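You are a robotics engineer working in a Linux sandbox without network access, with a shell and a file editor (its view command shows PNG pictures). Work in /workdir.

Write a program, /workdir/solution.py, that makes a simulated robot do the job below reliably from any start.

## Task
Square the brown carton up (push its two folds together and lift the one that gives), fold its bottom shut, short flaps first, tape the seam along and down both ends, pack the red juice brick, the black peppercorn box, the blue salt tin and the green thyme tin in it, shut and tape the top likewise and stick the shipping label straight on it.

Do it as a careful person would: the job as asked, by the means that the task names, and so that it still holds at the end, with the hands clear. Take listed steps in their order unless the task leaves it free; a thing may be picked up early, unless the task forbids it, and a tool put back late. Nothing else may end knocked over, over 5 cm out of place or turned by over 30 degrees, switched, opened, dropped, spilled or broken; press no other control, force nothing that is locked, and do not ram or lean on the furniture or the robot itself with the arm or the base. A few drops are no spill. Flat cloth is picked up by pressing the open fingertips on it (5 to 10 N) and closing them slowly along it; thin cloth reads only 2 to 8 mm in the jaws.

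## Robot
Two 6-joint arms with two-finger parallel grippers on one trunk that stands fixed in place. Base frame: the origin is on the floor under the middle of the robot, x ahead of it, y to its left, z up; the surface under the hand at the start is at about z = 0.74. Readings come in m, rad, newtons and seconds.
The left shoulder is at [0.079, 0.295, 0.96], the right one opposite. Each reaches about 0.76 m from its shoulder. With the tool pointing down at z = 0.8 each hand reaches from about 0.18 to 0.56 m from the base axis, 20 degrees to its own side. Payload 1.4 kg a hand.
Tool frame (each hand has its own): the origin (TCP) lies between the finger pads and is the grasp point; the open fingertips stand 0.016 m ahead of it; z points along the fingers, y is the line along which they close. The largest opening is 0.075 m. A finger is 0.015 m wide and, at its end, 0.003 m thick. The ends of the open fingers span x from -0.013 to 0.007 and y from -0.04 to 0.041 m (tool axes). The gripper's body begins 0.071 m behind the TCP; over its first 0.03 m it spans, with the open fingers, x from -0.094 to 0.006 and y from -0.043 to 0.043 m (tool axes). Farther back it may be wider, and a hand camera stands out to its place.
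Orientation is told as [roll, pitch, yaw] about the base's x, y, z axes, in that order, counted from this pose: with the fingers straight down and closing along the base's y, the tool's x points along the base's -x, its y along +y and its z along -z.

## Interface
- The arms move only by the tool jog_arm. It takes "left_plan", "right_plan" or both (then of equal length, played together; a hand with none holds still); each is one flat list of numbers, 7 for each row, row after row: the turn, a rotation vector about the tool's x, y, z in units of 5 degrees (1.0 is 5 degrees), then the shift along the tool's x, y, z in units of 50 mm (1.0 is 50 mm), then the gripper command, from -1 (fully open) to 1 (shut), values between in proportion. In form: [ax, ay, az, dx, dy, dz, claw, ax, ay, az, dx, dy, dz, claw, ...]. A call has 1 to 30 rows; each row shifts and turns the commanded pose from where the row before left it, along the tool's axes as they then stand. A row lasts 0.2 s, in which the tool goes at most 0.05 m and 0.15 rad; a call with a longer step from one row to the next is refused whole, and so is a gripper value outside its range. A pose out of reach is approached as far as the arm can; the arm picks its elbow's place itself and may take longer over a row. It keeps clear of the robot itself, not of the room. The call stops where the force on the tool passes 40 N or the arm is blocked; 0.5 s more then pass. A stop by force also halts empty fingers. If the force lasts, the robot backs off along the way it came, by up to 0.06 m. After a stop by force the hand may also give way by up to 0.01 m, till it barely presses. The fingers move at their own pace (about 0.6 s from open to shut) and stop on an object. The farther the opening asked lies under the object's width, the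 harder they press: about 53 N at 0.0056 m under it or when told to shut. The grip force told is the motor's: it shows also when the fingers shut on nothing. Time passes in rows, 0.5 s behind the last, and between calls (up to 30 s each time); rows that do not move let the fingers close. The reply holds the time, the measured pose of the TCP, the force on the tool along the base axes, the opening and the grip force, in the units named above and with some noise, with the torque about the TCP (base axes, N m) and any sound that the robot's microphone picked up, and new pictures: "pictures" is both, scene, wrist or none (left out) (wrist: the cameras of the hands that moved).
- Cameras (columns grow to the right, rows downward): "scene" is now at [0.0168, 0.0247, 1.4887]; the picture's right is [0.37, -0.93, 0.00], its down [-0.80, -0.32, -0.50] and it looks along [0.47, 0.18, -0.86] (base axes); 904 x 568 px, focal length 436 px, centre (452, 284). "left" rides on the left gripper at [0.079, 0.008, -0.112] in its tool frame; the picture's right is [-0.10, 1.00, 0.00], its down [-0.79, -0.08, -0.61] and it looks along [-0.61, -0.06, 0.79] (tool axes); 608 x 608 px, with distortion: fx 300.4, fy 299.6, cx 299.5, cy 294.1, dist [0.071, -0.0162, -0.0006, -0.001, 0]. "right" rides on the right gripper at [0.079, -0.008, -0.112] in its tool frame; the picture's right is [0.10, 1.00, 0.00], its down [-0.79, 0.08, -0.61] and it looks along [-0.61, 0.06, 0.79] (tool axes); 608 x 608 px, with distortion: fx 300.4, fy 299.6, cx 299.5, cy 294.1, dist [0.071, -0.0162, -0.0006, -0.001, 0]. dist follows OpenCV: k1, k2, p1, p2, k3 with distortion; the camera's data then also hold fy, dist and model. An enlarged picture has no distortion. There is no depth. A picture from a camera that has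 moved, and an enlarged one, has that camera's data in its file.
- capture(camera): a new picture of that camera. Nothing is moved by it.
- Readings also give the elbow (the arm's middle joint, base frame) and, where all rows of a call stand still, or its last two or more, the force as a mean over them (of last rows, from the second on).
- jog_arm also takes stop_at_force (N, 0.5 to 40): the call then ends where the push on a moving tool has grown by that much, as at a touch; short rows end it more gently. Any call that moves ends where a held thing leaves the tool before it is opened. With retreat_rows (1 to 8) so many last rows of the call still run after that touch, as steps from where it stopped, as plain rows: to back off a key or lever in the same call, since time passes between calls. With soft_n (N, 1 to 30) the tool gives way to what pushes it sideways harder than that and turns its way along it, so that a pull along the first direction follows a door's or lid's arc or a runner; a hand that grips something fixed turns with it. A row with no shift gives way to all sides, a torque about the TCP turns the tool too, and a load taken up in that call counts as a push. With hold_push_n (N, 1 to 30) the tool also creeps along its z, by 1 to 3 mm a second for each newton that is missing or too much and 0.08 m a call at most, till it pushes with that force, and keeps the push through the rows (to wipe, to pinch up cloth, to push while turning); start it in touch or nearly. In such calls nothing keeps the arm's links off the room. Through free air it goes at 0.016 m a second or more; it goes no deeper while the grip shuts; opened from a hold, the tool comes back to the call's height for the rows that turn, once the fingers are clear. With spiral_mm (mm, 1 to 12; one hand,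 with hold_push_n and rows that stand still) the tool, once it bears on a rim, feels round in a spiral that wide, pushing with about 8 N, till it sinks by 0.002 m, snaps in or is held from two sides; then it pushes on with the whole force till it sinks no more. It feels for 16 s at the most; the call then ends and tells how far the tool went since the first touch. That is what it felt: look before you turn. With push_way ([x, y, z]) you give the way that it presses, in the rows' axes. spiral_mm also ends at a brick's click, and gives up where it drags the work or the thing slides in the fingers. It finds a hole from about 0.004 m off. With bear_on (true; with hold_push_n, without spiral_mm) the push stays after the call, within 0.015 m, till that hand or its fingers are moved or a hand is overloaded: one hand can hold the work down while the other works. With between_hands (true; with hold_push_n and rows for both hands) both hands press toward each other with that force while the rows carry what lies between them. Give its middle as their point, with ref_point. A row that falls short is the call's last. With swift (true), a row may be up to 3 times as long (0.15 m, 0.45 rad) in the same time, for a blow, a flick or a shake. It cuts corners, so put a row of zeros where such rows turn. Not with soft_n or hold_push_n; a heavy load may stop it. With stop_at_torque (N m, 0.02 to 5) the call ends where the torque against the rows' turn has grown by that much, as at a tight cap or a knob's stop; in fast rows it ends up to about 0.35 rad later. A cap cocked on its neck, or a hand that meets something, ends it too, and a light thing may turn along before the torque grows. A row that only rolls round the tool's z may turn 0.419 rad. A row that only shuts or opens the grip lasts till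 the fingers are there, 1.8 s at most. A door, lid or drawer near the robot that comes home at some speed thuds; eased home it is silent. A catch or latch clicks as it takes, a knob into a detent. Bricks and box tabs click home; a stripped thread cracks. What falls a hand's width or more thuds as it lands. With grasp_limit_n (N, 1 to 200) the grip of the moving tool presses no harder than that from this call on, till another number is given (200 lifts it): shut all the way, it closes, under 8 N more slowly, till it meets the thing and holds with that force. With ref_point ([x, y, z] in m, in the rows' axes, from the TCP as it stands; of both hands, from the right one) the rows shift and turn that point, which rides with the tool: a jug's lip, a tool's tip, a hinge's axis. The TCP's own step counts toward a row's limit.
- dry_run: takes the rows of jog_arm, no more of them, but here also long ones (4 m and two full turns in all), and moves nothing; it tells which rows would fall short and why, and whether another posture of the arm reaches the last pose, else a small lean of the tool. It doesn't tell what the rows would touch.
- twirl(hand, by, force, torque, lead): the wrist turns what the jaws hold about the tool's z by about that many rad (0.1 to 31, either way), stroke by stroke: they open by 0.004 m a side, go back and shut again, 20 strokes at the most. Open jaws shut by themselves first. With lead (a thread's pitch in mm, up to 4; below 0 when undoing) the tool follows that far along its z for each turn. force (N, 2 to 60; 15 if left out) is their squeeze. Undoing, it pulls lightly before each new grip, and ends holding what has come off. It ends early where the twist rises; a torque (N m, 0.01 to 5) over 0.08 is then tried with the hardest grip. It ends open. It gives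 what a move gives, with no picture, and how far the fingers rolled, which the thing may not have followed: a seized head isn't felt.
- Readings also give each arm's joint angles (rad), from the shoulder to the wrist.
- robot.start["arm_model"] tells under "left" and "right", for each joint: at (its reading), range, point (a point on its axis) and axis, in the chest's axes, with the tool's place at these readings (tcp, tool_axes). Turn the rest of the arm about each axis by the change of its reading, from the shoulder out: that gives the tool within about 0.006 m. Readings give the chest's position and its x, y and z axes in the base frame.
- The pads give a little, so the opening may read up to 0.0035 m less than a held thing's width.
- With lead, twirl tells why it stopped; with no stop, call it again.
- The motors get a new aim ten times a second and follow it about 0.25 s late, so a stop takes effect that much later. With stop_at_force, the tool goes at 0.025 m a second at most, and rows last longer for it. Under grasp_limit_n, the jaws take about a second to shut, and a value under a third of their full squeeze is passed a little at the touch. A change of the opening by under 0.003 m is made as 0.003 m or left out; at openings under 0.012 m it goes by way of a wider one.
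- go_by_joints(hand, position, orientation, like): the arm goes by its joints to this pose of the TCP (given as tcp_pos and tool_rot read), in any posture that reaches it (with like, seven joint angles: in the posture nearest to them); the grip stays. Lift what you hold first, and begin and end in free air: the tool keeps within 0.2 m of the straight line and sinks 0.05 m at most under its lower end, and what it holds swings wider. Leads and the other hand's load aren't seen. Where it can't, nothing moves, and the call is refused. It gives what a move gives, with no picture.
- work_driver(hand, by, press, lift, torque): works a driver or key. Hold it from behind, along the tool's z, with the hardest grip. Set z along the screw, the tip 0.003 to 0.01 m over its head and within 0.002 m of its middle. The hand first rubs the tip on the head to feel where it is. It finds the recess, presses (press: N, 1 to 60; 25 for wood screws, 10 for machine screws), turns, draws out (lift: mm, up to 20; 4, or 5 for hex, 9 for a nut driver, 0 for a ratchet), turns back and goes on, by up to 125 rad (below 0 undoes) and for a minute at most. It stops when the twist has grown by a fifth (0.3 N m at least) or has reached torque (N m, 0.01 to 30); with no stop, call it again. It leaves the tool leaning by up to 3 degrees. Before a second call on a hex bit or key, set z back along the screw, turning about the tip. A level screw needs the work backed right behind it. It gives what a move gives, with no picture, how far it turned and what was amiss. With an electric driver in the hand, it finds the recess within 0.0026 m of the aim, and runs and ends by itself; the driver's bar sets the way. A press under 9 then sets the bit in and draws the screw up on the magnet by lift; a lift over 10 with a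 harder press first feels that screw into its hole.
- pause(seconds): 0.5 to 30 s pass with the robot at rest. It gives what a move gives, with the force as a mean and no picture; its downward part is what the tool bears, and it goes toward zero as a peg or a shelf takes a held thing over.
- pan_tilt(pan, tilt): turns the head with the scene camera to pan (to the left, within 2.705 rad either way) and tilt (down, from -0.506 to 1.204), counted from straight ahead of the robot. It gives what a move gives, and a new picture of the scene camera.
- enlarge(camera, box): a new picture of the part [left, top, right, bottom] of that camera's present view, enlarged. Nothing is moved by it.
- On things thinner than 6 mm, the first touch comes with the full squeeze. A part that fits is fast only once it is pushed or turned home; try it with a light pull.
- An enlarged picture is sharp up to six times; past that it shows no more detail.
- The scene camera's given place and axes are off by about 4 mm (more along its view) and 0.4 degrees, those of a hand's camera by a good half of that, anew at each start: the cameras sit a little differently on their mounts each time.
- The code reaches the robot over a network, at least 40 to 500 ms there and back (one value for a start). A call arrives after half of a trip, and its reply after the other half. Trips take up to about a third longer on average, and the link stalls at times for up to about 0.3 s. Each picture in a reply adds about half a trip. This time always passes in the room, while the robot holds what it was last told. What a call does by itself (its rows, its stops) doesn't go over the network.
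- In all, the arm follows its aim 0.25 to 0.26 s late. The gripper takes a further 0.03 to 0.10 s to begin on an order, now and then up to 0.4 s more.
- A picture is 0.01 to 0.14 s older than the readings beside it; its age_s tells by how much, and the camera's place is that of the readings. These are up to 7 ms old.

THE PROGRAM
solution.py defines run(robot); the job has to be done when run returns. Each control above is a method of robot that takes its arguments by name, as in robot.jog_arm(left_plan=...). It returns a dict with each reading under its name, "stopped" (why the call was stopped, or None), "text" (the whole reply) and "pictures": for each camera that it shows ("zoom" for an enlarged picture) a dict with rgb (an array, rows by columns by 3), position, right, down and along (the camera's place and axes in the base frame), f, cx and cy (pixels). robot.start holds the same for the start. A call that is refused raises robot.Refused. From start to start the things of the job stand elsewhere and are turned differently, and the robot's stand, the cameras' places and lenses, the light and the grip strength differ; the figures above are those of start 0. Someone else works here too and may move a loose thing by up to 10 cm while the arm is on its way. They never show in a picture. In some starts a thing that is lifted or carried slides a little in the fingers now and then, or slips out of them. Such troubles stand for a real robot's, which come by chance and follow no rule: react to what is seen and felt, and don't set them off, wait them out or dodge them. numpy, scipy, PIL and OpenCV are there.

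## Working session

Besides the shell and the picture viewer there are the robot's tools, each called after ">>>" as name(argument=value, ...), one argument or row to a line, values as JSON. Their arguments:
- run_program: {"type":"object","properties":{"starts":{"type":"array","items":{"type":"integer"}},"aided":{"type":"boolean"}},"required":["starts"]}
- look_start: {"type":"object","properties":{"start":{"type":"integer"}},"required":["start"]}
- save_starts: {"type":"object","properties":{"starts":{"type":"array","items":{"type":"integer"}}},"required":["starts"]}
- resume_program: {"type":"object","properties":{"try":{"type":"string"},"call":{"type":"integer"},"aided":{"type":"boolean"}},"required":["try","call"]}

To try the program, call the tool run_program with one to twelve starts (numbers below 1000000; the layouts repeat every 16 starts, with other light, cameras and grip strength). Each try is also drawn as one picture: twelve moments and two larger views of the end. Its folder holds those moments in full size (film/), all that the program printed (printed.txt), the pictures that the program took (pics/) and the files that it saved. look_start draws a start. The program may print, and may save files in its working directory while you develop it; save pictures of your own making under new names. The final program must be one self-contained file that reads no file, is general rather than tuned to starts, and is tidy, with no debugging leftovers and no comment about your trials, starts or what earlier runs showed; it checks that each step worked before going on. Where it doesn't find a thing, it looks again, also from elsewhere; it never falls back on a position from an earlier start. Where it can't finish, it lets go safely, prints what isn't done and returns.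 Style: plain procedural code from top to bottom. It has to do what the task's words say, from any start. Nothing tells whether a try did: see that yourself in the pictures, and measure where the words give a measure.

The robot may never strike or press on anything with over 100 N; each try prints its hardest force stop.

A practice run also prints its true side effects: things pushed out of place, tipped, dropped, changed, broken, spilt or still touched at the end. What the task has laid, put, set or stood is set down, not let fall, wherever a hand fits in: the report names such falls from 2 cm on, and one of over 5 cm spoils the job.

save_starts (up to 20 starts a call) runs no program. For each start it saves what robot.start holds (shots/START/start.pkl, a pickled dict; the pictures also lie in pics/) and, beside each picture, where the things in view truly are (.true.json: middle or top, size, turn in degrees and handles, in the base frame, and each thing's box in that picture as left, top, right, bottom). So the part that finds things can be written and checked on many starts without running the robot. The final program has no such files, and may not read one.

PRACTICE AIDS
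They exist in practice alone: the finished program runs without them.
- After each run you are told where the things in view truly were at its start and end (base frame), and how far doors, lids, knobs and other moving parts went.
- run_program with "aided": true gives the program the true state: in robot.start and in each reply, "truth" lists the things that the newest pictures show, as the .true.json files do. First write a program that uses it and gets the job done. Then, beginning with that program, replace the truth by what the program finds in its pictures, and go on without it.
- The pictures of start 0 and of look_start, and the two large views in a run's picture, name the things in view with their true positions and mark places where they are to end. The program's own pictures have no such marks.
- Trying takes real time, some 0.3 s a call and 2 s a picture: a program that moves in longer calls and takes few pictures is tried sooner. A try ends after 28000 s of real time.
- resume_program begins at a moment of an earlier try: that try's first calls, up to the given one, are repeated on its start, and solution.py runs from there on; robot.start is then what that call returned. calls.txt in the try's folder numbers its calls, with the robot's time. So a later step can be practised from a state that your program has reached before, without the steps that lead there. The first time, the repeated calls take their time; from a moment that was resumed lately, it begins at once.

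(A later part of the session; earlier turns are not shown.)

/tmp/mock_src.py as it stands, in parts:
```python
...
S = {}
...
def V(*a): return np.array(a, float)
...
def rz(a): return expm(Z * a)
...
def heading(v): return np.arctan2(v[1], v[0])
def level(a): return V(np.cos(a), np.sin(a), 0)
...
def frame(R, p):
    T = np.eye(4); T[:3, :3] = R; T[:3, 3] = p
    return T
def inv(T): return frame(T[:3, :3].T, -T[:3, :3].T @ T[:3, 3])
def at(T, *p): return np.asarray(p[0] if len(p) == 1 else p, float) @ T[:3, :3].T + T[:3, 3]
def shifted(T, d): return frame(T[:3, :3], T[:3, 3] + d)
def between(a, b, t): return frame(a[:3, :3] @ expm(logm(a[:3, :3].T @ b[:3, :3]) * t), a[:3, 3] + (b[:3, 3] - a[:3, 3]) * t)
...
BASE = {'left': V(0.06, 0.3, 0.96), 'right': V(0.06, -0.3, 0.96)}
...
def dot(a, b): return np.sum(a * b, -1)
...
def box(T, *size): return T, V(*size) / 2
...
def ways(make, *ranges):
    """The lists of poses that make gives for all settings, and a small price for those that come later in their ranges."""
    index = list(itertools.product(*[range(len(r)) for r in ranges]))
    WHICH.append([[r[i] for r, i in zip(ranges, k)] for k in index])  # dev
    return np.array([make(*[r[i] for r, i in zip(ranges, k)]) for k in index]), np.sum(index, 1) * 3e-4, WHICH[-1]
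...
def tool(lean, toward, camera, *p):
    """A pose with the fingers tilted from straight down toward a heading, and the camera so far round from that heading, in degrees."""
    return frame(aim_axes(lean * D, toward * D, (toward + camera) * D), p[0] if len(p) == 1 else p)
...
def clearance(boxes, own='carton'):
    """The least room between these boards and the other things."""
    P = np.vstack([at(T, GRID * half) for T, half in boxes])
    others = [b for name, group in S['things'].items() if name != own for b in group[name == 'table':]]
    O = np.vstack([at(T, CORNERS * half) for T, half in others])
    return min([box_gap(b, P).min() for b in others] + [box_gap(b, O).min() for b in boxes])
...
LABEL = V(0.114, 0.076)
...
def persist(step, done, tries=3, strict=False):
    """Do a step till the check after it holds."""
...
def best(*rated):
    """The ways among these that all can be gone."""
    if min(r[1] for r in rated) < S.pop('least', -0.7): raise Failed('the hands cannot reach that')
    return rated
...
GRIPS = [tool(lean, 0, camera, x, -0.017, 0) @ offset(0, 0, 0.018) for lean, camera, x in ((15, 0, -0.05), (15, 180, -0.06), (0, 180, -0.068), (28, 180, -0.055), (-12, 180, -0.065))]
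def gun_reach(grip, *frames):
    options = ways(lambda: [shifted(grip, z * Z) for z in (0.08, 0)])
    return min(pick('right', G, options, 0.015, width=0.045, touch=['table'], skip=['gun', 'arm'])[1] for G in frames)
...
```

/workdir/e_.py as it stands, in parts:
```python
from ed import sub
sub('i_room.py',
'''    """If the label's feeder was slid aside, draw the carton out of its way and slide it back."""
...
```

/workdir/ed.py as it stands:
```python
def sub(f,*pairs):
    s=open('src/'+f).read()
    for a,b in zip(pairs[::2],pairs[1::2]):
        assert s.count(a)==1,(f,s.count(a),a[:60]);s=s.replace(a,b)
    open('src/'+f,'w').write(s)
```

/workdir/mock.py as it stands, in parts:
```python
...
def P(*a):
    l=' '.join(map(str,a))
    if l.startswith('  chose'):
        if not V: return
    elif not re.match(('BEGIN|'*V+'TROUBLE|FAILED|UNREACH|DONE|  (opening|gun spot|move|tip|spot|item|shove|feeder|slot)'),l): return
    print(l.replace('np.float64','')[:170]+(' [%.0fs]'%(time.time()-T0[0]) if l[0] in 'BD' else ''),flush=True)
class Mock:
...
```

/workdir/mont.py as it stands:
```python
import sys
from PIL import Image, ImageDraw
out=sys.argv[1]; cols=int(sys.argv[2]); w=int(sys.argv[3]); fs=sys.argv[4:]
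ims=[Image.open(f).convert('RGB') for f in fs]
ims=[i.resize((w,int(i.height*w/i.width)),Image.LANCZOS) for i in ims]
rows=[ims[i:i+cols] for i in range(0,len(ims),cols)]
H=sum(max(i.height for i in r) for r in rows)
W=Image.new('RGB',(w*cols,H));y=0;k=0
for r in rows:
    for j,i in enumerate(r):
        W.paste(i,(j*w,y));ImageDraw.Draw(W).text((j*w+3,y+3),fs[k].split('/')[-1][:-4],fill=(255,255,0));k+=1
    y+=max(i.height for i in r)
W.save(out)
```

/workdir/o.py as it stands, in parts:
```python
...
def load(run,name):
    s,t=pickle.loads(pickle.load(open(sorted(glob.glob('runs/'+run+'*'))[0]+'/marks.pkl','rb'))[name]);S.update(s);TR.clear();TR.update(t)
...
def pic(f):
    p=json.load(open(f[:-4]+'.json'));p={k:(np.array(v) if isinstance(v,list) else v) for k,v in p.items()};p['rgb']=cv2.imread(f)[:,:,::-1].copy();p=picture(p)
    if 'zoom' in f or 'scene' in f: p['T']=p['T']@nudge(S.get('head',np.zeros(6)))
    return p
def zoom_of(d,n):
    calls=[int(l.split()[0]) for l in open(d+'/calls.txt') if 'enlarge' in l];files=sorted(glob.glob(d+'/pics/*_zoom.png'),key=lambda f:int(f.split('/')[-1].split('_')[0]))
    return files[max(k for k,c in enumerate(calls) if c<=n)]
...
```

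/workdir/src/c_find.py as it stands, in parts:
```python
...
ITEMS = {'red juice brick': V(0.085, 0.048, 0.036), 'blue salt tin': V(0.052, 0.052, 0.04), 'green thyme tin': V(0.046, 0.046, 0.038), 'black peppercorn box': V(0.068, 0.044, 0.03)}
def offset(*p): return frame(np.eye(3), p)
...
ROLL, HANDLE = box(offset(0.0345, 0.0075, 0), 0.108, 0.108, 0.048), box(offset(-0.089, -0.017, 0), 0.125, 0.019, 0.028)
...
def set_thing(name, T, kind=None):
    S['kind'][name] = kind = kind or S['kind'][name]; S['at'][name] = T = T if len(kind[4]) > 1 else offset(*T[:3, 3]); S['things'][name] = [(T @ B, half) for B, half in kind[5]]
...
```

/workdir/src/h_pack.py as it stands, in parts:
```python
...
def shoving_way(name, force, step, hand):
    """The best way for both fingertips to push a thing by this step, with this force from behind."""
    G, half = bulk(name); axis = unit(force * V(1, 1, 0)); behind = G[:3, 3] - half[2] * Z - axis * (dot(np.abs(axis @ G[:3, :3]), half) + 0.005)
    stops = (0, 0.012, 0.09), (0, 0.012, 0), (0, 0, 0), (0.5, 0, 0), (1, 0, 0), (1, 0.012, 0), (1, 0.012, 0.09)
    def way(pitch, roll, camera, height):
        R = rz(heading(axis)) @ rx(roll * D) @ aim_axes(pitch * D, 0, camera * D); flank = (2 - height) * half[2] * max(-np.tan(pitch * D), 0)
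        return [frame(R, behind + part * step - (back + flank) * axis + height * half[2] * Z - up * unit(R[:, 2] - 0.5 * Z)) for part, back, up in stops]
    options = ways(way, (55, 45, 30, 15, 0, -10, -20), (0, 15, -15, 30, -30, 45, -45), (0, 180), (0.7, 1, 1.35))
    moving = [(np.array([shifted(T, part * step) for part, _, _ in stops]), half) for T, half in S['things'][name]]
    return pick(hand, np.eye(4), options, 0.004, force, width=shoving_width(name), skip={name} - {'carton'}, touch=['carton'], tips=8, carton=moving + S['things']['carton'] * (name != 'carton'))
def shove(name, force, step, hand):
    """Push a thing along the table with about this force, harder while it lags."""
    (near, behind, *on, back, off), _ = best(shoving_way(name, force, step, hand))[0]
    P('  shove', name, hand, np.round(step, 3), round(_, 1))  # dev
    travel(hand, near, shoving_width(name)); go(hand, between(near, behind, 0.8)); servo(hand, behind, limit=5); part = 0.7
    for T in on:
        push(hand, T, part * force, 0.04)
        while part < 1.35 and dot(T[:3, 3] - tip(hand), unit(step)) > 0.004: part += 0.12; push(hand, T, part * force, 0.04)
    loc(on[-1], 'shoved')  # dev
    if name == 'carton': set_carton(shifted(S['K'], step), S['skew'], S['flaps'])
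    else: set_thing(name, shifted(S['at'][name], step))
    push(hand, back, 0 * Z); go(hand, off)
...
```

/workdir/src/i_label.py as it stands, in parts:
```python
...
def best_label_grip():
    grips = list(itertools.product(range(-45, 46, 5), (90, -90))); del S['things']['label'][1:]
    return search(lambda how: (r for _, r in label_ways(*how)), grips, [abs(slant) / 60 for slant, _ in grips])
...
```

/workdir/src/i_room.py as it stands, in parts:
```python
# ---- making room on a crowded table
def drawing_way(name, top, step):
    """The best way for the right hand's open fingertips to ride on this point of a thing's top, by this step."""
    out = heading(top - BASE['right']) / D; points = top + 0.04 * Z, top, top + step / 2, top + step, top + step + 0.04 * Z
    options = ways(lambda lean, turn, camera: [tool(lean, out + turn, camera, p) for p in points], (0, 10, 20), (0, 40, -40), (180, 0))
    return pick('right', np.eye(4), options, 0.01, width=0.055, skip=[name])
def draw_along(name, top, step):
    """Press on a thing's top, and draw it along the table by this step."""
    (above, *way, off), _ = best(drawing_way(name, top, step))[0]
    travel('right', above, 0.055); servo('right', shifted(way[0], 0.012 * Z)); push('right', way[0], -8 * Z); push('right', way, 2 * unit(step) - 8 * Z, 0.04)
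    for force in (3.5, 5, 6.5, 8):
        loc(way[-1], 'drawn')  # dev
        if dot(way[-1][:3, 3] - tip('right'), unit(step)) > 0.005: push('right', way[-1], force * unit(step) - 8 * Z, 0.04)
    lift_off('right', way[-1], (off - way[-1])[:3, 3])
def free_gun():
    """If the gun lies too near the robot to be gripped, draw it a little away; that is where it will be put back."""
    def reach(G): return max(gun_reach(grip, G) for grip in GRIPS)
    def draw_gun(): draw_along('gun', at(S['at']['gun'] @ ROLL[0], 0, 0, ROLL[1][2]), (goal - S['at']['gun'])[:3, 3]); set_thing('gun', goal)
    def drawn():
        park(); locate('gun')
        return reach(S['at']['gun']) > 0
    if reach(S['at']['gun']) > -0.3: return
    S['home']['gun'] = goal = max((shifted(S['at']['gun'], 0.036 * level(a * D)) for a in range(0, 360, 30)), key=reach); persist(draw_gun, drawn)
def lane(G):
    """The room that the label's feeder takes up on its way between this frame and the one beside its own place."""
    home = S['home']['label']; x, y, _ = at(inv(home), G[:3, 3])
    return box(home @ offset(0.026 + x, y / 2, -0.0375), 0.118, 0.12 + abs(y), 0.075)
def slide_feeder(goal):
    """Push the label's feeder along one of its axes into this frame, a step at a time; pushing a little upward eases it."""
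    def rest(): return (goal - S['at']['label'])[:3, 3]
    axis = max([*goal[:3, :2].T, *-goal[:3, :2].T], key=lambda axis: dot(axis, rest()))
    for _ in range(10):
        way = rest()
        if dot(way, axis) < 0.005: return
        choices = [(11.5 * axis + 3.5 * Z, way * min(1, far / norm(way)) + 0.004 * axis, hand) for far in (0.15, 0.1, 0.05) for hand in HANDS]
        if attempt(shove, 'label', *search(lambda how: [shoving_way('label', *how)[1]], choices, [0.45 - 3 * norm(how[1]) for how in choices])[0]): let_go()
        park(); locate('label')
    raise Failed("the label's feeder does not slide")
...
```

```bash
cd /workdir; for s in 88 82; do echo == $s; grep -v chose runs/115_start$s/log.txt | sed -n '/shove label/,$p' | grep -v "^   T\|^       l" | cut -c1-130 | head -48; done; sed -n 30,44p src/h_pack.py; grep -n "'label'" src/c_find.py | head
```

```text
== 88
  shove label right [ 0.023 -0.023  0.   ] 1.0
#239 t=443.7 r p=[ 0.426  -0.0671  0.8516] F=[-0.4 -0.   0.6] o=0.0692
#240 t=445.2 r p=[ 0.4556 -0.0938  0.7941] F=[ 1.5 -0.7 -0.1] o=0.0692
#241 t=446.4 r p=[ 0.4606 -0.1078  0.7786] F=[ 0.7 -0.9  0. ] o=0.0692
#242 t=447.3 r p=[ 0.4596 -0.1093  0.7767] F=[ 0.5 -0.6  0.1] o=0.0692
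#243 t=449.3 r p=[ 0.4775 -0.1242  0.7869] F=[ 2.3 -2.7  1. ] o=0.0692
#244 t=450.6 r p=[ 0.4836 -0.1203  0.7869] F=[ 7.  -6.6 -0.5] o=0.0692
#245 t=452.0 r p=[ 0.4914 -0.1259  0.7827] F=[ 9.1 -8.1 -0.4] o=0.0692
#246 t=452.9 r p=[ 0.4921 -0.1284  0.783 ] F=[ 8.7 -8.6  0.4] o=0.0692
#247 t=453.9 r p=[ 0.4917 -0.13    0.7836] F=[10.2 -9.3  0.7] o=0.0692
#248 t=454.8 r p=[ 0.4954 -0.1362  0.7886] F=[ 9.3 -8.7  1.1] o=0.0692
#249 t=456.6 r p=[ 0.4859 -0.1318  0.7809] F=[-0.7  0.7 -0.2] o=0.0692
#250 t=458.3 r p=[ 0.4455 -0.0953  0.8418] F=[-2.2  1.6  0.9] o=0.0692
#251 t=463.4 r p=[ 0.3166 -0.3802  1.1434] F=[-0.7  0.7  0.5] o=0.0692
  at label 1.00 [ 0.509 -0.156  0.815] -44 err [ 1 -1  0] -0.3
  search 1 price 0.41
  shove label right [ 0.01  -0.008  0.   ] 1.0
#253 t=469.7 r p=[ 0.4334 -0.083   0.8501] F=[1.2 0.1 0. ] o=0.0692
#254 t=471.2 r p=[ 0.4672 -0.1068  0.7954] F=[ 2.1 -1.  -0.4] o=0.0692
#255 t=472.4 r p=[ 0.4728 -0.1208  0.7765] F=[ 1.6 -1.  -0.1] o=0.0692
#256 t=473.3 r p=[ 0.4732 -0.121   0.7766] F=[ 0.6 -1.   0.2] o=0.0690
#257 t=475.3 r p=[ 0.4891 -0.1388  0.7874] F=[ 2.8 -2.4  0.9] o=0.0692
#258 t=476.2 r p=[ 0.4926 -0.1367  0.7877] F=[ 4.7 -4.   0.2] o=0.0692
#259 t=477.2 r p=[ 0.4951 -0.1351  0.7879] F=[ 7.2 -5.6 -0.7] o=0.0692
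#260 t=478.7 r p=[ 0.4844 -0.1308  0.7781] F=[-0.2  0.8 -0.3] o=0.0692
#261 t=480.5 r p=[ 0.4458 -0.0934  0.8427] F=[-2.2  1.3  0.7] o=0.0692
#262 t=485.6 r p=[ 0.3187 -0.3781  1.1432] F=[-1.3  1.2  0.7] o=0.0692
  at label 1.00 [ 0.509 -0.156  0.815] -44 err [ 1 -1  0] -0.3
  search 1 price 0.41
  shove label right [ 0.01  -0.008  0.   ] 1.0
#264 t=492.0 r p=[ 0.4354 -0.0812  0.8515] F=[ 1.1 -0.   0. ] o=0.0692
#265 t=493.6 r p=[ 0.4664 -0.1054  0.7964] F=[ 4.1 -1.1 -1.2] o=0.0692
#266 t=494.9 r p=[ 0.4736 -0.1225  0.7764] F=[ 2.4 -0.8 -0.5] o=0.0692
#267 t=495.9 r p=[ 0.4737 -0.122   0.7763] F=[ 0.4 -0.7  0.2] o=0.0692
#268 t=497.8 r p=[ 0.488  -0.1396  0.7888] F=[ 3.8 -2.4  0.6] o=0.0692
#269 t=498.7 r p=[ 0.492  -0.1374  0.7888] F=[ 5.5 -3.9 -0.1] o=0.0692
#270 t=499.7 r p=[ 0.4949 -0.1357  0.7892] F=[ 7.8 -5.5 -0.9] o=0.0692
#271 t=501.2 r p=[ 0.4867 -0.1293  0.7802] F=[-0.7  0.6 -0.2] o=0.0692
#272 t=503.0 r p=[ 0.4479 -0.0924  0.8406] F=[-2.9  1.6  1.2] o=0.0692
#273 t=508.1 r p=[ 0.3183 -0.3774  1.1431] F=[-0.7  0.8  0.8] o=0.0692
  at label 1.00 [ 0.509 -0.156  0.815] -44 err [ 1 -1  0] -0.3
  search 1 price 0.41
  shove label right [ 0.01  -0.008  0.   ] 1.0
#275 t=514.4 r p=[ 0.4357 -0.0816  0.8492] F=[0.7 0.4 0.3] o=0.0692
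#276 t=515.9 r p=[ 0.4686 -0.1071  0.7952] F=[ 2.3 -0.5 -0.4] o=0.0692
#277 t=517.1 r p=[ 0.4716 -0.1214  0.778 ] F=[ 1.6 -0.9 -0.2] o=0.0692
#278 t=518.0 r p=[ 0.4713 -0.1217  0.7761] F=[ 1.1 -1.  -0. ] o=0.0692
#279 t=520.0 r p=[ 0.489  -0.1382  0.79  ] F=[ 4.2 -2.6  0.4] o=0.0689
== 82
  shove label right [ 0.024 -0.019  0.   ] -0.1
#204 t=370.5 r p=[ 0.5439 -0.1511  0.8433] F=[ 2.  -0.9 -1.3] o=0.0699
#205 t=372.1 r p=[ 0.5727 -0.179   0.7828] F=[ 2.  -0.5 -2. ] o=0.0699
#206 t=373.3 r p=[ 0.5869 -0.1844  0.7673] F=[ 2.3 -0.7 -2.3] o=0.0699
#207 t=374.3 r p=[ 0.5875 -0.1848  0.7667] F=[ 2.1 -0.7 -2.2] o=0.0699
#208 t=376.9 r p=[ 0.6049 -0.2008  0.7813] F=[ 4.7 -3.6  0.6] o=0.0699
#209 t=378.3 r p=[ 0.6073 -0.2024  0.782 ] F=[10.  -5.5 -2.9] o=0.0701
#210 t=379.7 r p=[ 0.6177 -0.2065  0.7829] F=[11.8 -6.4 -3.9] o=0.0699
#211 t=380.9 r p=[ 0.6223 -0.2086  0.7853] F=[11.6 -6.9 -2.6] o=0.0699
#212 t=383.1 r p=[ 0.6147 -0.2021  0.7751] F=[ 1.1 -0.4 -2.1] o=0.0701
#213 t=384.9 r p=[ 0.5697 -0.171   0.8301] F=[-2.7  0.7  2.6] o=0.0699
#214 t=387.9 r p=[ 0.3147 -0.3762  1.1315] F=[-1.   0.3  1.3] o=0.0699
  at label 1.00 [ 0.641 -0.226  0.815] -39 err [-1  0  0] 0.4
  search -0.07 price 0.41
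  shove label right [ 0.01  -0.009  0.   ] -0.1
#216 t=392.0 r p=[ 0.5591 -0.1601  0.8447] F=[ 1.5 -1.  -1.3] o=0.0699
#217 t=393.6 r p=[ 0.5872 -0.188   0.7836] F=[ 2.  -0.8 -1.9] o=0.0699
#218 t=394.8 r p=[ 0.6012 -0.1934  0.7658] F=[ 1.9 -0.6 -2.2] o=0.0699
#219 t=395.9 r p=[ 0.6026 -0.1945  0.7655] F=[ 1.4 -0.5 -1.5] o=0.0699
#220 t=398.4 r p=[ 0.6196 -0.2104  0.7805] F=[ 4.1 -3.5  1.1] o=0.0699
#221 t=399.4 r p=[ 0.6197 -0.2115  0.7809] F=[ 6.3 -4.4 -0.5] o=0.0699
#222 t=400.4 r p=[ 0.6202 -0.2118  0.7809] F=[ 9.2 -5.4 -2. ] o=0.0701
#223 t=402.4 r p=[ 0.612  -0.2057  0.7705] F=[ 0.1  0.2 -0.9] o=0.0699
#224 t=404.2 r p=[ 0.5688 -0.1706  0.8298] F=[-2.6  0.8  2.5] o=0.0699
#225 t=407.2 r p=[ 0.3149 -0.3764  1.1309] F=[-1.1  0.9  1.6] o=0.0699
  at label 0.46 [ 0.65  -0.234  0.815] -32 err [ 28 -18   1] -0.3
#227 t=410.8 r p=[ 0.5592 -0.2942  1.0355] F=[ 0.2  0.9 -0.8] o=0.0750
#229 t=414.1 r p=[ 0.3164 -0.3749  1.1361] F=[-0.4 -0.2 -0.2] o=0.0750
  at label 0.51 [ 0.648 -0.23   0.815] -32 err [ 26 -14   1] 0.1
  hunt label 1.0
  at label  [ 0.621 -0.214  0.815] -31 err [-1  2  1] 0.6
  at label 0.96 [ 0.619 -0.214  0.815] -32 err [-3  2  1] 0.1
  search -0.04 price 0.34
  shove label right [ 0.031 -0.021  0.   ] -0.0
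#232 t=419.1 r p=[ 0.534  -0.1435  0.8425] F=[ 1.4 -0.9 -1. ] o=0.0699
#233 t=420.7 r p=[ 0.565  -0.1704  0.7835] F=[ 1.5 -0.5 -1.7] o=0.0699
#234 t=421.9 r p=[ 0.5759 -0.179   0.766 ] F=[ 0.9 -0.3 -1.8] o=0.0699
#235 t=422.9 r p=[ 0.5796 -0.1763  0.7677] F=[ 0.3 -0.4 -1.5] o=0.0699
#236 t=425.5 r p=[ 0.6111 -0.2061  0.7953] F=[ 0.1 -0.7  1.2] o=0.0699
#237 t=426.9 r p=[ 0.6133 -0.2095  0.7955] F=[ 5.7 -3.2 -2.5] o=0.0697
#238 t=428.5 r p=[ 0.6197 -0.2086  0.7958] F=[12.2 -5.7 -5.5] o=0.0703
#239 t=430.5 r p=[ 0.6122 -0.1994  0.7766] F=[ 1.  -0.2 -1.9] o=0.0699
#240 t=432.3 r p=[ 0.5663 -0.1644  0.8299] F=[-2.6  0.7  2.5] o=0.0699
#241 t=435.3 r p=[ 0.3149 -0.3772  1.1305] F=[-1.3  1.   1.7] o=0.0699
  at label 1.00 [ 0.639 -0.219  0.815] -28 err [-2  1  0] 0.5
  search 0.18 price 0.39
  shove label right [ 0.012 -0.016  0.   ] 0.2
#243 t=439.5 r p=[ 0.5528 -0.1388  0.8369] F=[ 0.4 -0.4  0.1] o=0.0699
HOLDS = list(itertools.product(GRASPS, HANDS))
def taking_way(name, G, grasp, hand):
    """The best way down onto this item in this frame, by this grasp."""
    half = S['things'][name][0][1]; turns = range(0, 360, 20) if abs(half[0] - half[1]) < 0.001 else (0, 180)
    return pick(hand, G, ways(lambda t: [shifted(item_grip(half, grasp, t), z * Z) for z in (0.08, 0)], turns), 0.008, width=jaws_for(half), skip=[name])
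def take_item(name, grasp, hand):
    G, half = S['things'][name][0]; (_, grip), _ = best(taking_way(name, G, grasp, hand))[0]
    take(hand, name, inv(G) @ grip, jaws_for(half), 2 * half[1], 10); carry(hand, inv(item_grip(half, grasp)), item_balls(half)); S['load'][hand] = Z, 0 * Z
    go(hand, shifted(pose(hand), 0.08 * Z))
def any_grasp(name, G, hands=HANDS):
    """The best grasp and hand for this item in this frame, and their rating."""
    choices = [(grasp, hand) for grasp in GRASPS + AWKWARD for hand in hands]
    return search(lambda how: [taking_way(name, G, *how)[1]], choices, np.arange(len(choices)) * 0.005)
def bulk(name): return box(S['K'], LENGTH + 2 * BOARD, WIDTH + 2 * BOARD, HEIGHT) if name == 'carton' else S['things'][name][0]
def shoving_width(name): return min(2 * bulk(name)[1][1] - 0.025, 0.07)
29:         'label': ('white', 0.075, [box(np.eye(4), *LABEL, 0)], solids([box(np.eye(4), *LABEL, 0.0005)]), np.arange(-60, 61, 8), [box(offset(0.026, 0, -0.0375), 0.118, 0.12, 0.075), box(offset(-0.045, 0, 0), 0.024, 0.1, 0.004)]),
98:SEEN = {'table': 0.45, 'leaflet': 0.5, 'carton': 0.4, 'label': 0.7, 'gun': 0.75}
169:    for name in ('table', 'leaflet', 'label'): hunt(name, pics)
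```

```bash
cd /workdir; ls runs/115_start82/ runs/115_start82/pics | head -70; cat runs/115_start82/pics/../calls.txt | sed -n '225,230p'; python - <<'E'
import json,glob
for f in glob.glob('shots/2/pics/*scene*.true.json')[:1]:
    for t in json.load(open(f)): print(t) if 'label' in str(t) else None
E
```

```text
runs/115_start82/:
calls.txt
film
film.png
fit_018_carton.jpg
fit_048_carton.jpg
fit_049_carton.jpg
fit_079_carton.jpg
fit_093_red.jpg
fit_095_red.jpg
fit_111_red.jpg
fit_112_blue.jpg
fit_114_blue.jpg
fit_131_blue.jpg
fit_134_blue.jpg
fit_135_green.jpg
fit_137_green.jpg
fit_152_green.jpg
fit_155_green.jpg
fit_158_green.jpg
fit_159_green.jpg
fit_161_green.jpg
fit_177_green.jpg
fit_180_green.jpg
fit_181_black.jpg
fit_183_black.jpg
fit_200_black.jpg
fit_203_black.jpg
fit_215_label.jpg
fit_226_label.jpg
fit_229_label.jpg
fit_231_label.jpg
fit_242_label.jpg
fit_253_label.jpg
fit_256_label.jpg
fit_258_label.jpg
fit_269_label.jpg
fit_272_label.jpg
fit_274_label.jpg
fit_285_label.jpg
fit_288_label.jpg
fit_299_label.jpg
fit_302_label.jpg
fit_313_label.jpg
fit_316_label.jpg
fit_327_label.jpg
fit_330_label.jpg
fit_332_label.jpg
fit_343_label.jpg
fit_346_label.jpg
log.txt
marks.pkl
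pics
printed.txt
solution.py

runs/115_start82/pics:
000_left.json
000_left.png
000_right.json
000_right.png
000_scene.json
000_scene.png
003_scene.json
003_scene.png
004_scene.json
004_scene.png
005_scene.json
005_scene.png
006_scene.json
225 407.2 s jog_arm
226 407.5 s enlarge
227 410.8 s jog_arm
228 411.1 s capture
229 414.1 s jog_arm
230 414.4 s capture
```

```bash
cd /workdir; ls runs/115_start82/pics | grep -v json | tail -32 | tr '\n' ' '; ls shots | head -30 | tr '\n' ' '
```

```text
205_zoom.png 207_right.png 209_zoom.png 211_right.png 230_zoom.png 232_right.png 247_zoom.png 258_zoom.png 261_right.png 263_scene.png 264_zoom.png 275_zoom.png 287_zoom.png 289_right.png 291_scene.png 292_zoom.png 303_zoom.png 305_right.png 308_scene.png 309_zoom.png 320_zoom.png 322_right.png 335_zoom.png 337_right.png 350_zoom.png 352_right.png 365_zoom.png 367_right.png 369_scene.png 370_zoom.png 381_zoom.png 383_right.png 0 1 10 11 12 13 14 15 2 3 4 5 6 7 8 9 
```

```bash
cd /workdir; python mont.py m.png 3 500 runs/115_start82/fit_215_label.jpg runs/115_start82/fit_229_label.jpg runs/115_start82/fit_256_label.jpg runs/115_start82/fit_272_label.jpg runs/115_start88/fit_252_label.jpg runs/115_start82/fit_330_label.jpg
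```

```text
(no output)
```

View /workdir/m.png

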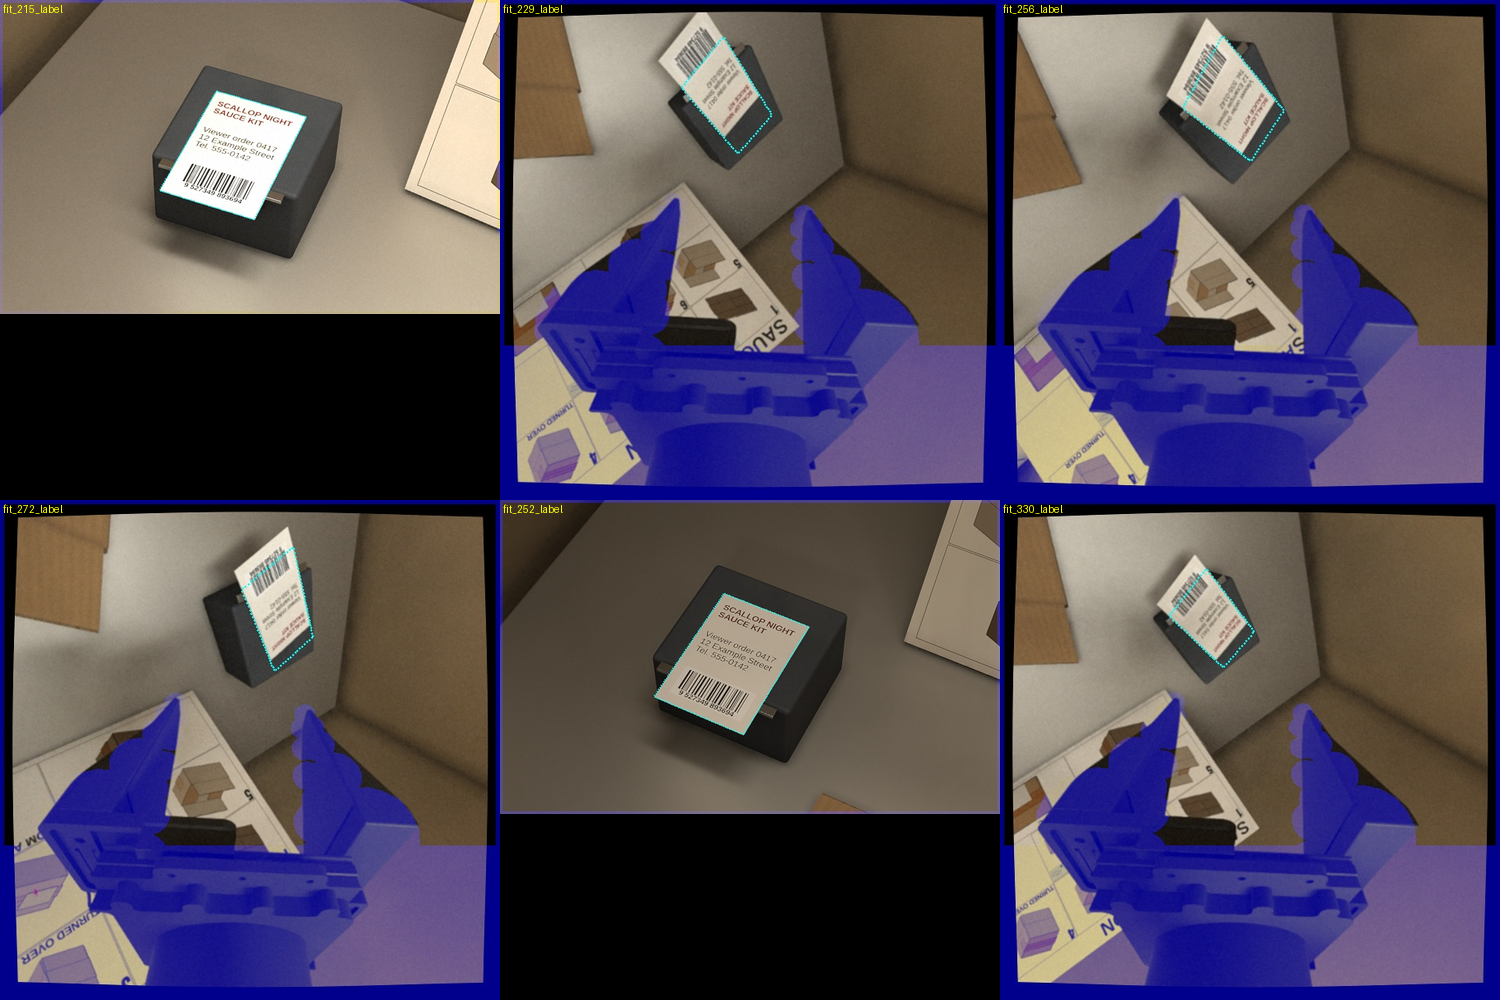

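```bash
cd /workdir; cat > x50.py <<'E'
from o import *
load('115_start88','s1')
f=zoom_of('runs/115_start88',252); print(f)
p=pic(f); print(p.keys(), p['rgb'].shape)
G=frame(rz(-44*D),V(0.509,-0.156,0.815))
img=p['rgb'].copy()
def pr(P):
    Q=at(inv(p['T']),P); return Q[...,:2]/Q[...,2:]*p['f']+V(p['cx'],p['cy'])
def back(u,v,z):
    d=p['T'][:3,:3]@V((u-p['cx'])/p['f'],(v-p['cy'])/p['f'],1); o=p['T'][:3,3]; return at(inv(G),o+d*(z-o[2])/d[2])
k=img.shape[1]/500
for n,(u,v,z) in dict(FL=(154,162,.813),FR=(295,213,.813),BR=(347,116,.813),BL=(216,66,.813),barL=(158,170,.812),barR=(273,217,.812),labL=(155,196,.815),labR=(245,234,.815),footR=(293,262,.74),footL=(158,217,.74)).items(): print(n,np.round(back(u*k,v*k,z),3))
cv2.imwrite('m.png',cv2.resize(np.clip(img[:,:,::-1]*1.8,0,255).astype('uint8')[80:520,230:680],None,fx=2,fy=2))
print(LABEL)
E
python x50.py
```

```text
runs/115_start88/pics/285_zoom.png
dict_keys(['rgb', 'T', 'M', 'hidden']) (568, 904, 3)Traceback (most recent call last):
  File "/workdir/x50.py", line 12, in <module>
    for n,(u,v,z) in dict(FL=(154,162,.813),FR=(295,213,.813),BR=(347,116,.813),BL=(216,66,.813),barL=(158,170,.812),barR=(273,217,.812),labL=(155,196,.815),labR=(245,234,.815),footR=(293,262,.74),footL=(158,217,.74)).items(): print(n,np.round(back(u*k,v*k,z),3))
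                                                                                                                                                                                                                                                    ~~~~^^^^^^^^^^^
  File "/workdir/x50.py", line 10, in back
    d=p['T'][:3,:3]@V((u-p['cx'])/p['f'],(v-p['cy'])/p['f'],1); o=p['T'][:3,3]; return at(inv(G),o+d*(z-o[2])/d[2])
                         ~^^^^^^
KeyError: 'cx'
```

View /workdir/m.png

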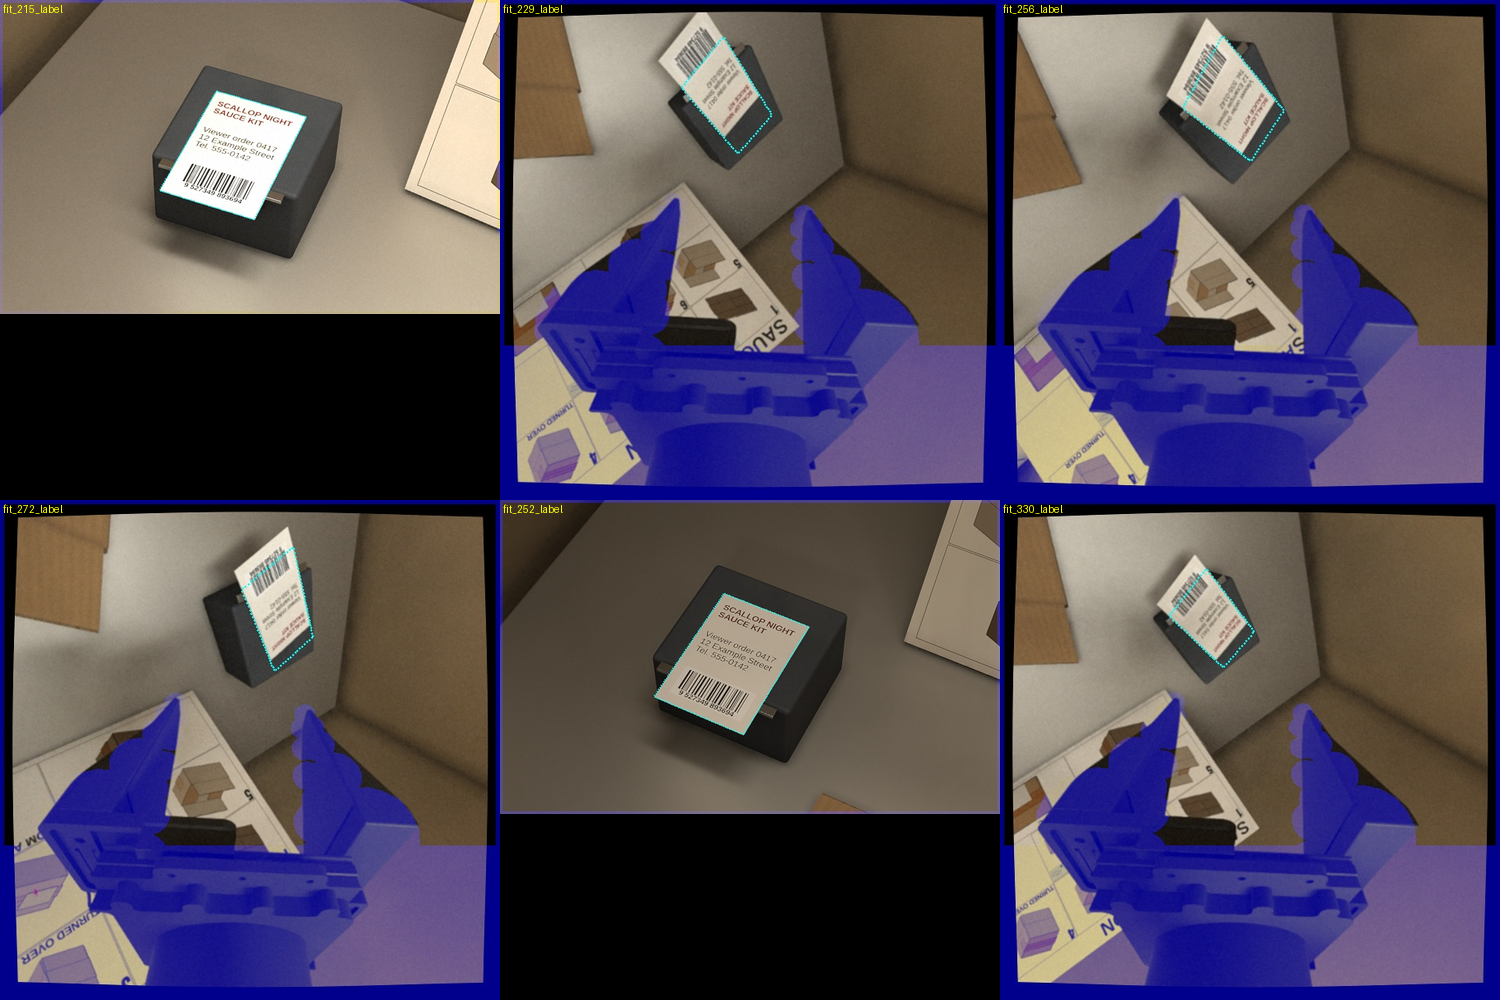

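```bash
cd /workdir; cat > x50.py <<'E'
from o import *
load('115_start88','s1')
f=zoom_of('runs/115_start88',252)
p=pic(f)
G=frame(rz(-44*D),V(0.509,-0.156,0.815))
img=p['rgb'].copy()
def back(u,v,z):
    d=p['T'][:3,:3]@np.linalg.inv(p['M'])@V(u,v,1); o=p['T'][:3,3]; return at(inv(G),o+d*(z-o[2])/d[2])
k=img.shape[1]/500
for n,(u,v,z) in dict(FL=(154,162,.813),FR=(295,213,.813),BR=(347,116,.813),BL=(216,66,.813),barL=(158,170,.812),barR=(273,217,.812),labL=(155,196,.815),labR=(245,234,.815),footR=(293,262,.74),footL=(158,217,.74)).items(): print(n,np.round(back(u*k,v*k,z),3))
cv2.imwrite('m.png',cv2.resize(np.clip(img[:,:,::-1]*1.8,0,255).astype('uint8')[80:520,230:680],None,fx=1.5,fy=1.5))
print(LABEL)
E
python x50.py
```

```text
FL [-0.027  0.055 -0.002]
FR [-0.021 -0.064 -0.002]
BR [ 0.082 -0.061 -0.002]
BL [ 0.082  0.058 -0.002]
barL [-0.032  0.049 -0.003]
barR [-0.031 -0.05  -0.003]
labL [-0.056  0.037  0.   ]
labR [-0.056 -0.039  0.   ]
footR [-0.019 -0.064 -0.075]
footL [-0.03   0.056 -0.075]
[0.114 0.076]
```

View /workdir/m.png

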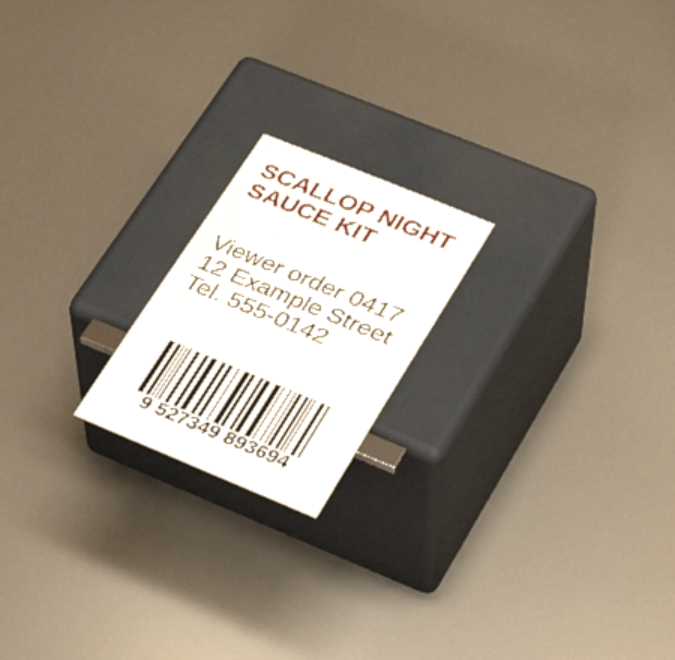

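```bash
cd /workdir; grep -n "def best" -A4 src/d_square.py; grep -n "def persist" -A12 src/d_square.py; grep -n "^ROLL\b\|ROLL =" src/*.py | cut -c1-200; cat > x51.py <<'E'
from o import *
load('115_start89','s1'); S['quiet']=True
G0=S['at']['gun']; print(np.round(G0[:2,3],3), heading(G0[:3,0])/D)
def reach(G): return max(gun_reach(grip, G) for grip in GRIPS)
for turn in (0,-5,5,12):
  for far in (0.03,0.036,0.042):
    print(turn,far,[(a,round(reach(shifted(G0@frame(rz(turn*D),0*Z),far*level(a*D))),1)) for a in range(-150,1,15)])
print(reach(frame(rz(-39*D),V(0.021,-0.512,0.769))),reach(frame(rz(-41*D),V(0.021,-0.510,0.769))))
E
python x51.py | sed 's/np.float64//g'
```

```text
103:def best(*rated):
104-    """The ways among these that all can be gone."""
105-    if min(r[1] for r in rated) < S.pop('least', -0.7): raise Failed('the hands cannot reach that')
106-    return rated
107-# ---- squaring the carton up
92:def persist(step, done, tries=3, strict=False):
93-    """Do a step till the check after it holds."""
94-    for _ in range(tries):
95-        P('STEP', step.__name__, S['n'], round(S['last']['t']))  # dev
96-        before = carton_state(); trouble = attempt(step); S['before'] = [before]; S.pop('least', None)
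97-        if trouble: let_go()
98-        good = done(); S.pop('before', None)
99-        if good and not (trouble and strict):
100-            S['apart'] = 0.005
101-            return
102-    raise Failed(trouble or 'the check after it failed')
103-def best(*rated):
104-    """The ways among these that all can be gone."""
src/c_find.py:24:ROLL, HANDLE = box(offset(0.0345, 0.0075, 0), 0.108, 0.108, 0.048), box(offset(-0.089, -0.017, 0), 0.125, 0.019, 0.028)
[ 0.018 -0.484] -33.85374205427324
0 0.03 [(-150, (-0.2)), (-135, (-0.1)), (-120, (0.1)), (-105, (0.2)), (-90, (0.3)), (-75, (0.2)), (-60, (0.1)), (-45, (-0.1)), (-30, (-0.3)), (-15, (-0.3)), (0, (-0.7))]
0 0.036 [(-150, (-0.2)), (-135, (0.1)), (-120, (0.4)), (-105, (0.5)), (-90, (0.6)), (-75, (0.5)), (-60, (0.3)), (-45, (0.0)), (-30, (-0.2)), (-15, (-0.3)), (0, (-0.7))]
0 0.042 [(-150, (-0.1)), (-135, (0.3)), (-120, (0.6)), (-105, (0.9)), (-90, (1.0)), (-75, (0.9)), (-60, (0.6)), (-45, (0.2)), (-30, (-0.1)), (-15, (-0.3)), (0, (-0.7))]
-5 0.03 [(-150, (-0.3)), (-135, (-0.3)), (-120, (-0.2)), (-105, (-0.1)), (-90, (-0.1)), (-75, (-0.2)), (-60, (-0.2)), (-45, (-0.3)), (-30, (-0.3)), (-15, (-0.3)), (0, (-0.8))]
-5 0.036 [(-150, (-0.2)), (-135, (-0.2)), (-120, (-0.0)), (-105, (0.1)), (-90, (0.1)), (-75, (0.1)), (-60, (-0.1)), (-45, (-0.3)), (-30, (-0.3)), (-15, (-0.3)), (0, (-0.8))]
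-5 0.042 [(-150, (-0.2)), (-135, (-0.1)), (-120, (0.2)), (-105, (0.4)), (-90, (0.4)), (-75, (0.4)), (-60, (0.1)), (-45, (-0.2)), (-30, (-0.3)), (-15, (-0.3)), (0, (-0.8))]
5 0.03 [(-150, (0.1)), (-135, (0.3)), (-120, (0.6)), (-105, (0.8)), (-90, (0.8)), (-75, (0.8)), (-60, (0.6)), (-45, (0.3)), (-30, (-0.0)), (-15, (-0.3)), (0, (-0.5))]
5 0.036 [(-150, (0.2)), (-135, (0.6)), (-120, (0.9)), (-105, (1.0)), (-90, (1.0)), (-75, (1.0)), (-60, (0.9)), (-45, (0.5)), (-30, (0.1)), (-15, (-0.2)), (0, (-0.5))]
5 0.042 [(-150, (0.3)), (-135, (0.8)), (-120, (1.0)), (-105, (1.0)), (-90, (1.0)), (-75, (1.0)), (-60, (1.0)), (-45, (0.8)), (-30, (0.3)), (-15, (-0.2)), (0, (-0.5))]
12 0.03 [(-150, (0.8)), (-135, (1.0)), (-120, (1.0)), (-105, (1.0)), (-90, (1.0)), (-75, (1.0)), (-60, (1.0)), (-45, (1.0)), (-30, (0.7)), (-15, (0.3)), (0, (-0.2))]
12 0.036 [(-150, (1.0)), (-135, (1.0)), (-120, (1.0)), (-105, (1.0)), (-90, (1.0)), (-75, (1.0)), (-60, (1.0)), (-45, (1.0)), (-30, (0.9)), (-15, (0.4)), (0, (-0.2))]
12 0.042 [(-150, (1.0)), (-135, (1.0)), (-120, (1.0)), (-105, (1.0)), (-90, (1.0)), (-75, (1.0)), (-60, (1.0)), (-45, (1.0)), (-30, (1.0)), (-15, (0.5)), (0, (-0.2))]
-0.1920321787459096 -0.28090689207011477
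```

```bash
cd /workdir; cp -r src old/src_115; python - <<'E'
from ed import sub
sub('i_room.py', '''def drawing_way(name, top, step):
    """The best way for the right hand's open fingertips to ride on this point of a thing's top, by this step."""
    out = heading(top - BASE['right']) / D; points = top + 0.04 * Z, top, top + step / 2, top + step, top + step + 0.04 * Z
    options = ways(lambda lean, turn, camera: [tool(lean, out + turn, camera, p) for p in points], (0, 10, 20), (0, 40, -40), (180, 0))
''', '''def drawing_way(name, top, step, turn=0):
    """The best way for the right hand's open fingertips to ride on this point of a thing's top, by this step and turn."""
    out = heading(top - BASE['right']) / D; stops = (0, 0.04), (0, 0), (0.5, 0), (1, 0), (1, 0.04)
    options = ways(lambda lean, aside, camera: [tool(lean, out + aside + part * turn / D, camera, top + part * step + up * Z) for part, up in stops], (0, 10, 20), (0, 40, -40), (180, 0))
''', '''def draw_along(name, top, step):
    """Press on a thing's top, and draw it along the table by this step."""
    (above, *way, off), _ = best(drawing_way(name, top, step))[0]''', '''def draw_along(name, top, step, turn=0):
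    """Press on a thing's top, and draw it along the table by this step and turn."""
    (above, *way, off), _ = best(drawing_way(name, top, step, turn))[0]''',
'''    def draw_gun(): draw_along('gun', at(S['at']['gun'] @ ROLL[0], 0, 0, ROLL[1][2]), (goal - S['at']['gun'])[:3, 3]); set_thing('gun', goal)
''', '''    def top(G): return at(G @ ROLL[0], 0, 0, ROLL[1][2])
    def draw_gun():
        now = S['at']['gun']; draw_along('gun', top(now), top(goal) - top(now), heading((inv(now) @ goal)[:3, 0])); set_thing('gun', goal)
''', '''        return reach(S['at']['gun']) > 0
''', '''        return reach(S['at']['gun']) > -0.1
''', '''    S['home']['gun'] = goal = max((shifted(S['at']['gun'], 0.036 * level(a * D)) for a in range(0, 360, 30)), key=reach); persist(draw_gun, drawn)
''', '''    spots = [shifted(S['at']['gun'] @ frame(rz(turn * D), 0 * Z), 0.03 * level(a * D)) for turn in (0, 12, -12) for a in range(0, 360, 30)]
    S['home']['gun'] = goal = max(spots, key=lambda G: reach(G) + reach(between(S['at']['gun'], G, 0.7))); persist(draw_gun, drawn)
''', '''    return box(home @ offset(0.026 + x, y / 2, -0.0375), 0.118, 0.12 + abs(y), 0.075)
''', '''    return home @ offset(x, y / 2, 0) @ FEEDER[0], FEEDER[1] + abs(y) / 2 * Y
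''', "if dot(way, axis) < 0.005: return", "if dot(way, axis) < 0.007: return", "+ 0.004 * axis, hand)", "+ 0.008 * axis, hand)")
sub('c_find.py', "[box(offset(0.026, 0, -0.0375), 0.118, 0.12, 0.075), box(offset(-0.045, 0, 0), 0.024, 0.1, 0.004)]", "[FEEDER, PEEL_BAR, box(offset(-0.045, 0, 0), 0.024, 0.08, 0.004)]",
 "ROLL, HANDLE = ", "FEEDER, PEEL_BAR = box(offset(0.032, 0, -0.0375), 0.104, 0.12, 0.075), box(offset(-0.026, 0, -0.004), 0.014, 0.1, 0.008)\nROLL, HANDLE = ")
sub('h_pack.py', "stops = (0, 0.012, 0.09), (0, 0.012, 0), (0, 0, 0), (0.5, 0, 0), (1, 0, 0), (1, 0.012, 0), (1, 0.012, 0.09)", "stops = (0, 0.015, 0.09), (0, 0.015, 0), (0, 0, 0), (0.5, 0, 0), (1, 0, 0), (1, 0.015, 0), (1, 0.015, 0.045), (1, 0.015, 0.09)",
 "(near, behind, *on, back, off), _ = best(shoving_way", "(near, behind, *on, back, _, off), _ = best(shoving_way")
E
sed -i "s/del S\['things'\]\['label'\]\[1:\]/del S['things']['label'][2:]/" src/i_label.py; grep -n "\['label'\]" src/*.py | grep things | cut -c1-140; grep -n "def plan_room" -A14 src/*.py | cut -c1-260
cat > x52.py <<'E'
from o import *
for lay,run in (('8','115_start89'),('2','115_start82')):
    load(run,'s1'); S['quiet']=True
    home=S['at']['label']; set_thing('label',home)
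    for n in ('gun',*ITEMS): del S['things'][n]
    print(lay,[(x,round(clearance([lane(home@offset(x,-0.35,0))],'label'),3)) for x in (0,0.01,0.014,0.02,0.028,0.035,0.045)])
    print([(n,[ (np.round(T[:3,3],3),h) for T,h in S['things'][n]]) for n in ('leaflet',)])
E
python x52.py | sed 's/np.float64//g'
```

```text
src/i_label.py:15:    grips = list(itertools.product(range(-45, 46, 5), (90, -90))); del S['things']['label'][2:]
src/i_label.py:26:    del S['things']['label'][2:]; go('left', grip, speed=0.05); servo('left', grip, limit=5); jaws('left', 0); go('left', 
src/i_room.py:44:    free_gun(); things = dict(S['things']); home = S['at']['label']
src/h_pack.py:110:def plan_room(rate, choices, prices):
src/h_pack.py-111-    """The best choice, its rating, and the items that have to be moved for it, if that helps much."""
src/h_pack.py-112-    choice, rating = search(rate, choices, prices); items = {name: S['things'].pop(name) for name in ITEMS if name in S['things'] and rating < 0.75}; in_the_way = []
src/h_pack.py-113-    other, better = search(rate, choices, prices) if items else (choice, rating)
src/h_pack.py-114-    if better > rating + 0.25:
src/h_pack.py-115-        choice, rating = other, better
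src/h_pack.py-116-        for name in items:
src/h_pack.py-117-            S['things'][name] = items[name]
src/h_pack.py-118-            if search(rate, [choice], [0])[1] < rating - 0.15: in_the_way.append(name); del S['things'][name]
src/h_pack.py-119-    S['things'].update(items)
src/h_pack.py-120-    return choice, rating, in_the_way
src/h_pack.py-121-def make_room(rate, choices, prices):
src/h_pack.py-122-    """The best of these frames for the carton and its rating, with the items moved out of its way."""
src/h_pack.py-123-    choice, rating, in_the_way = plan_room(rate, choices, prices)
src/h_pack.py-124-    for name in in_the_way: move_item(name, choice)
8 [(0, (-0.003)), (0.01, (0.007)), (0.014, (0.011)), (0.02, (0.017)), (0.028, (0.025)), (0.035, (0.032)), (0.045, (0.025))]
[('leaflet', [(array([ 0.446, -0.521,  0.872]), array([0.1525, 0.21  , 0.0015])), (array([ 0.491, -0.566,  0.82 ]), array([0.05, 0.21, 0.08]))])]
2 [(0, (0.002)), (0.01, (-0.001)), (0.014, (0.0)), (0.02, (-0.001)), (0.028, (-0.001)), (0.035, (-0.001)), (0.045, (-0.001))]
[('leaflet', [(array([ 0.529, -0.57 ,  0.872]), array([0.1525, 0.21  , 0.0015])), (array([ 0.573, -0.617,  0.82 ]), array([0.05, 0.21, 0.08]))])]
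```

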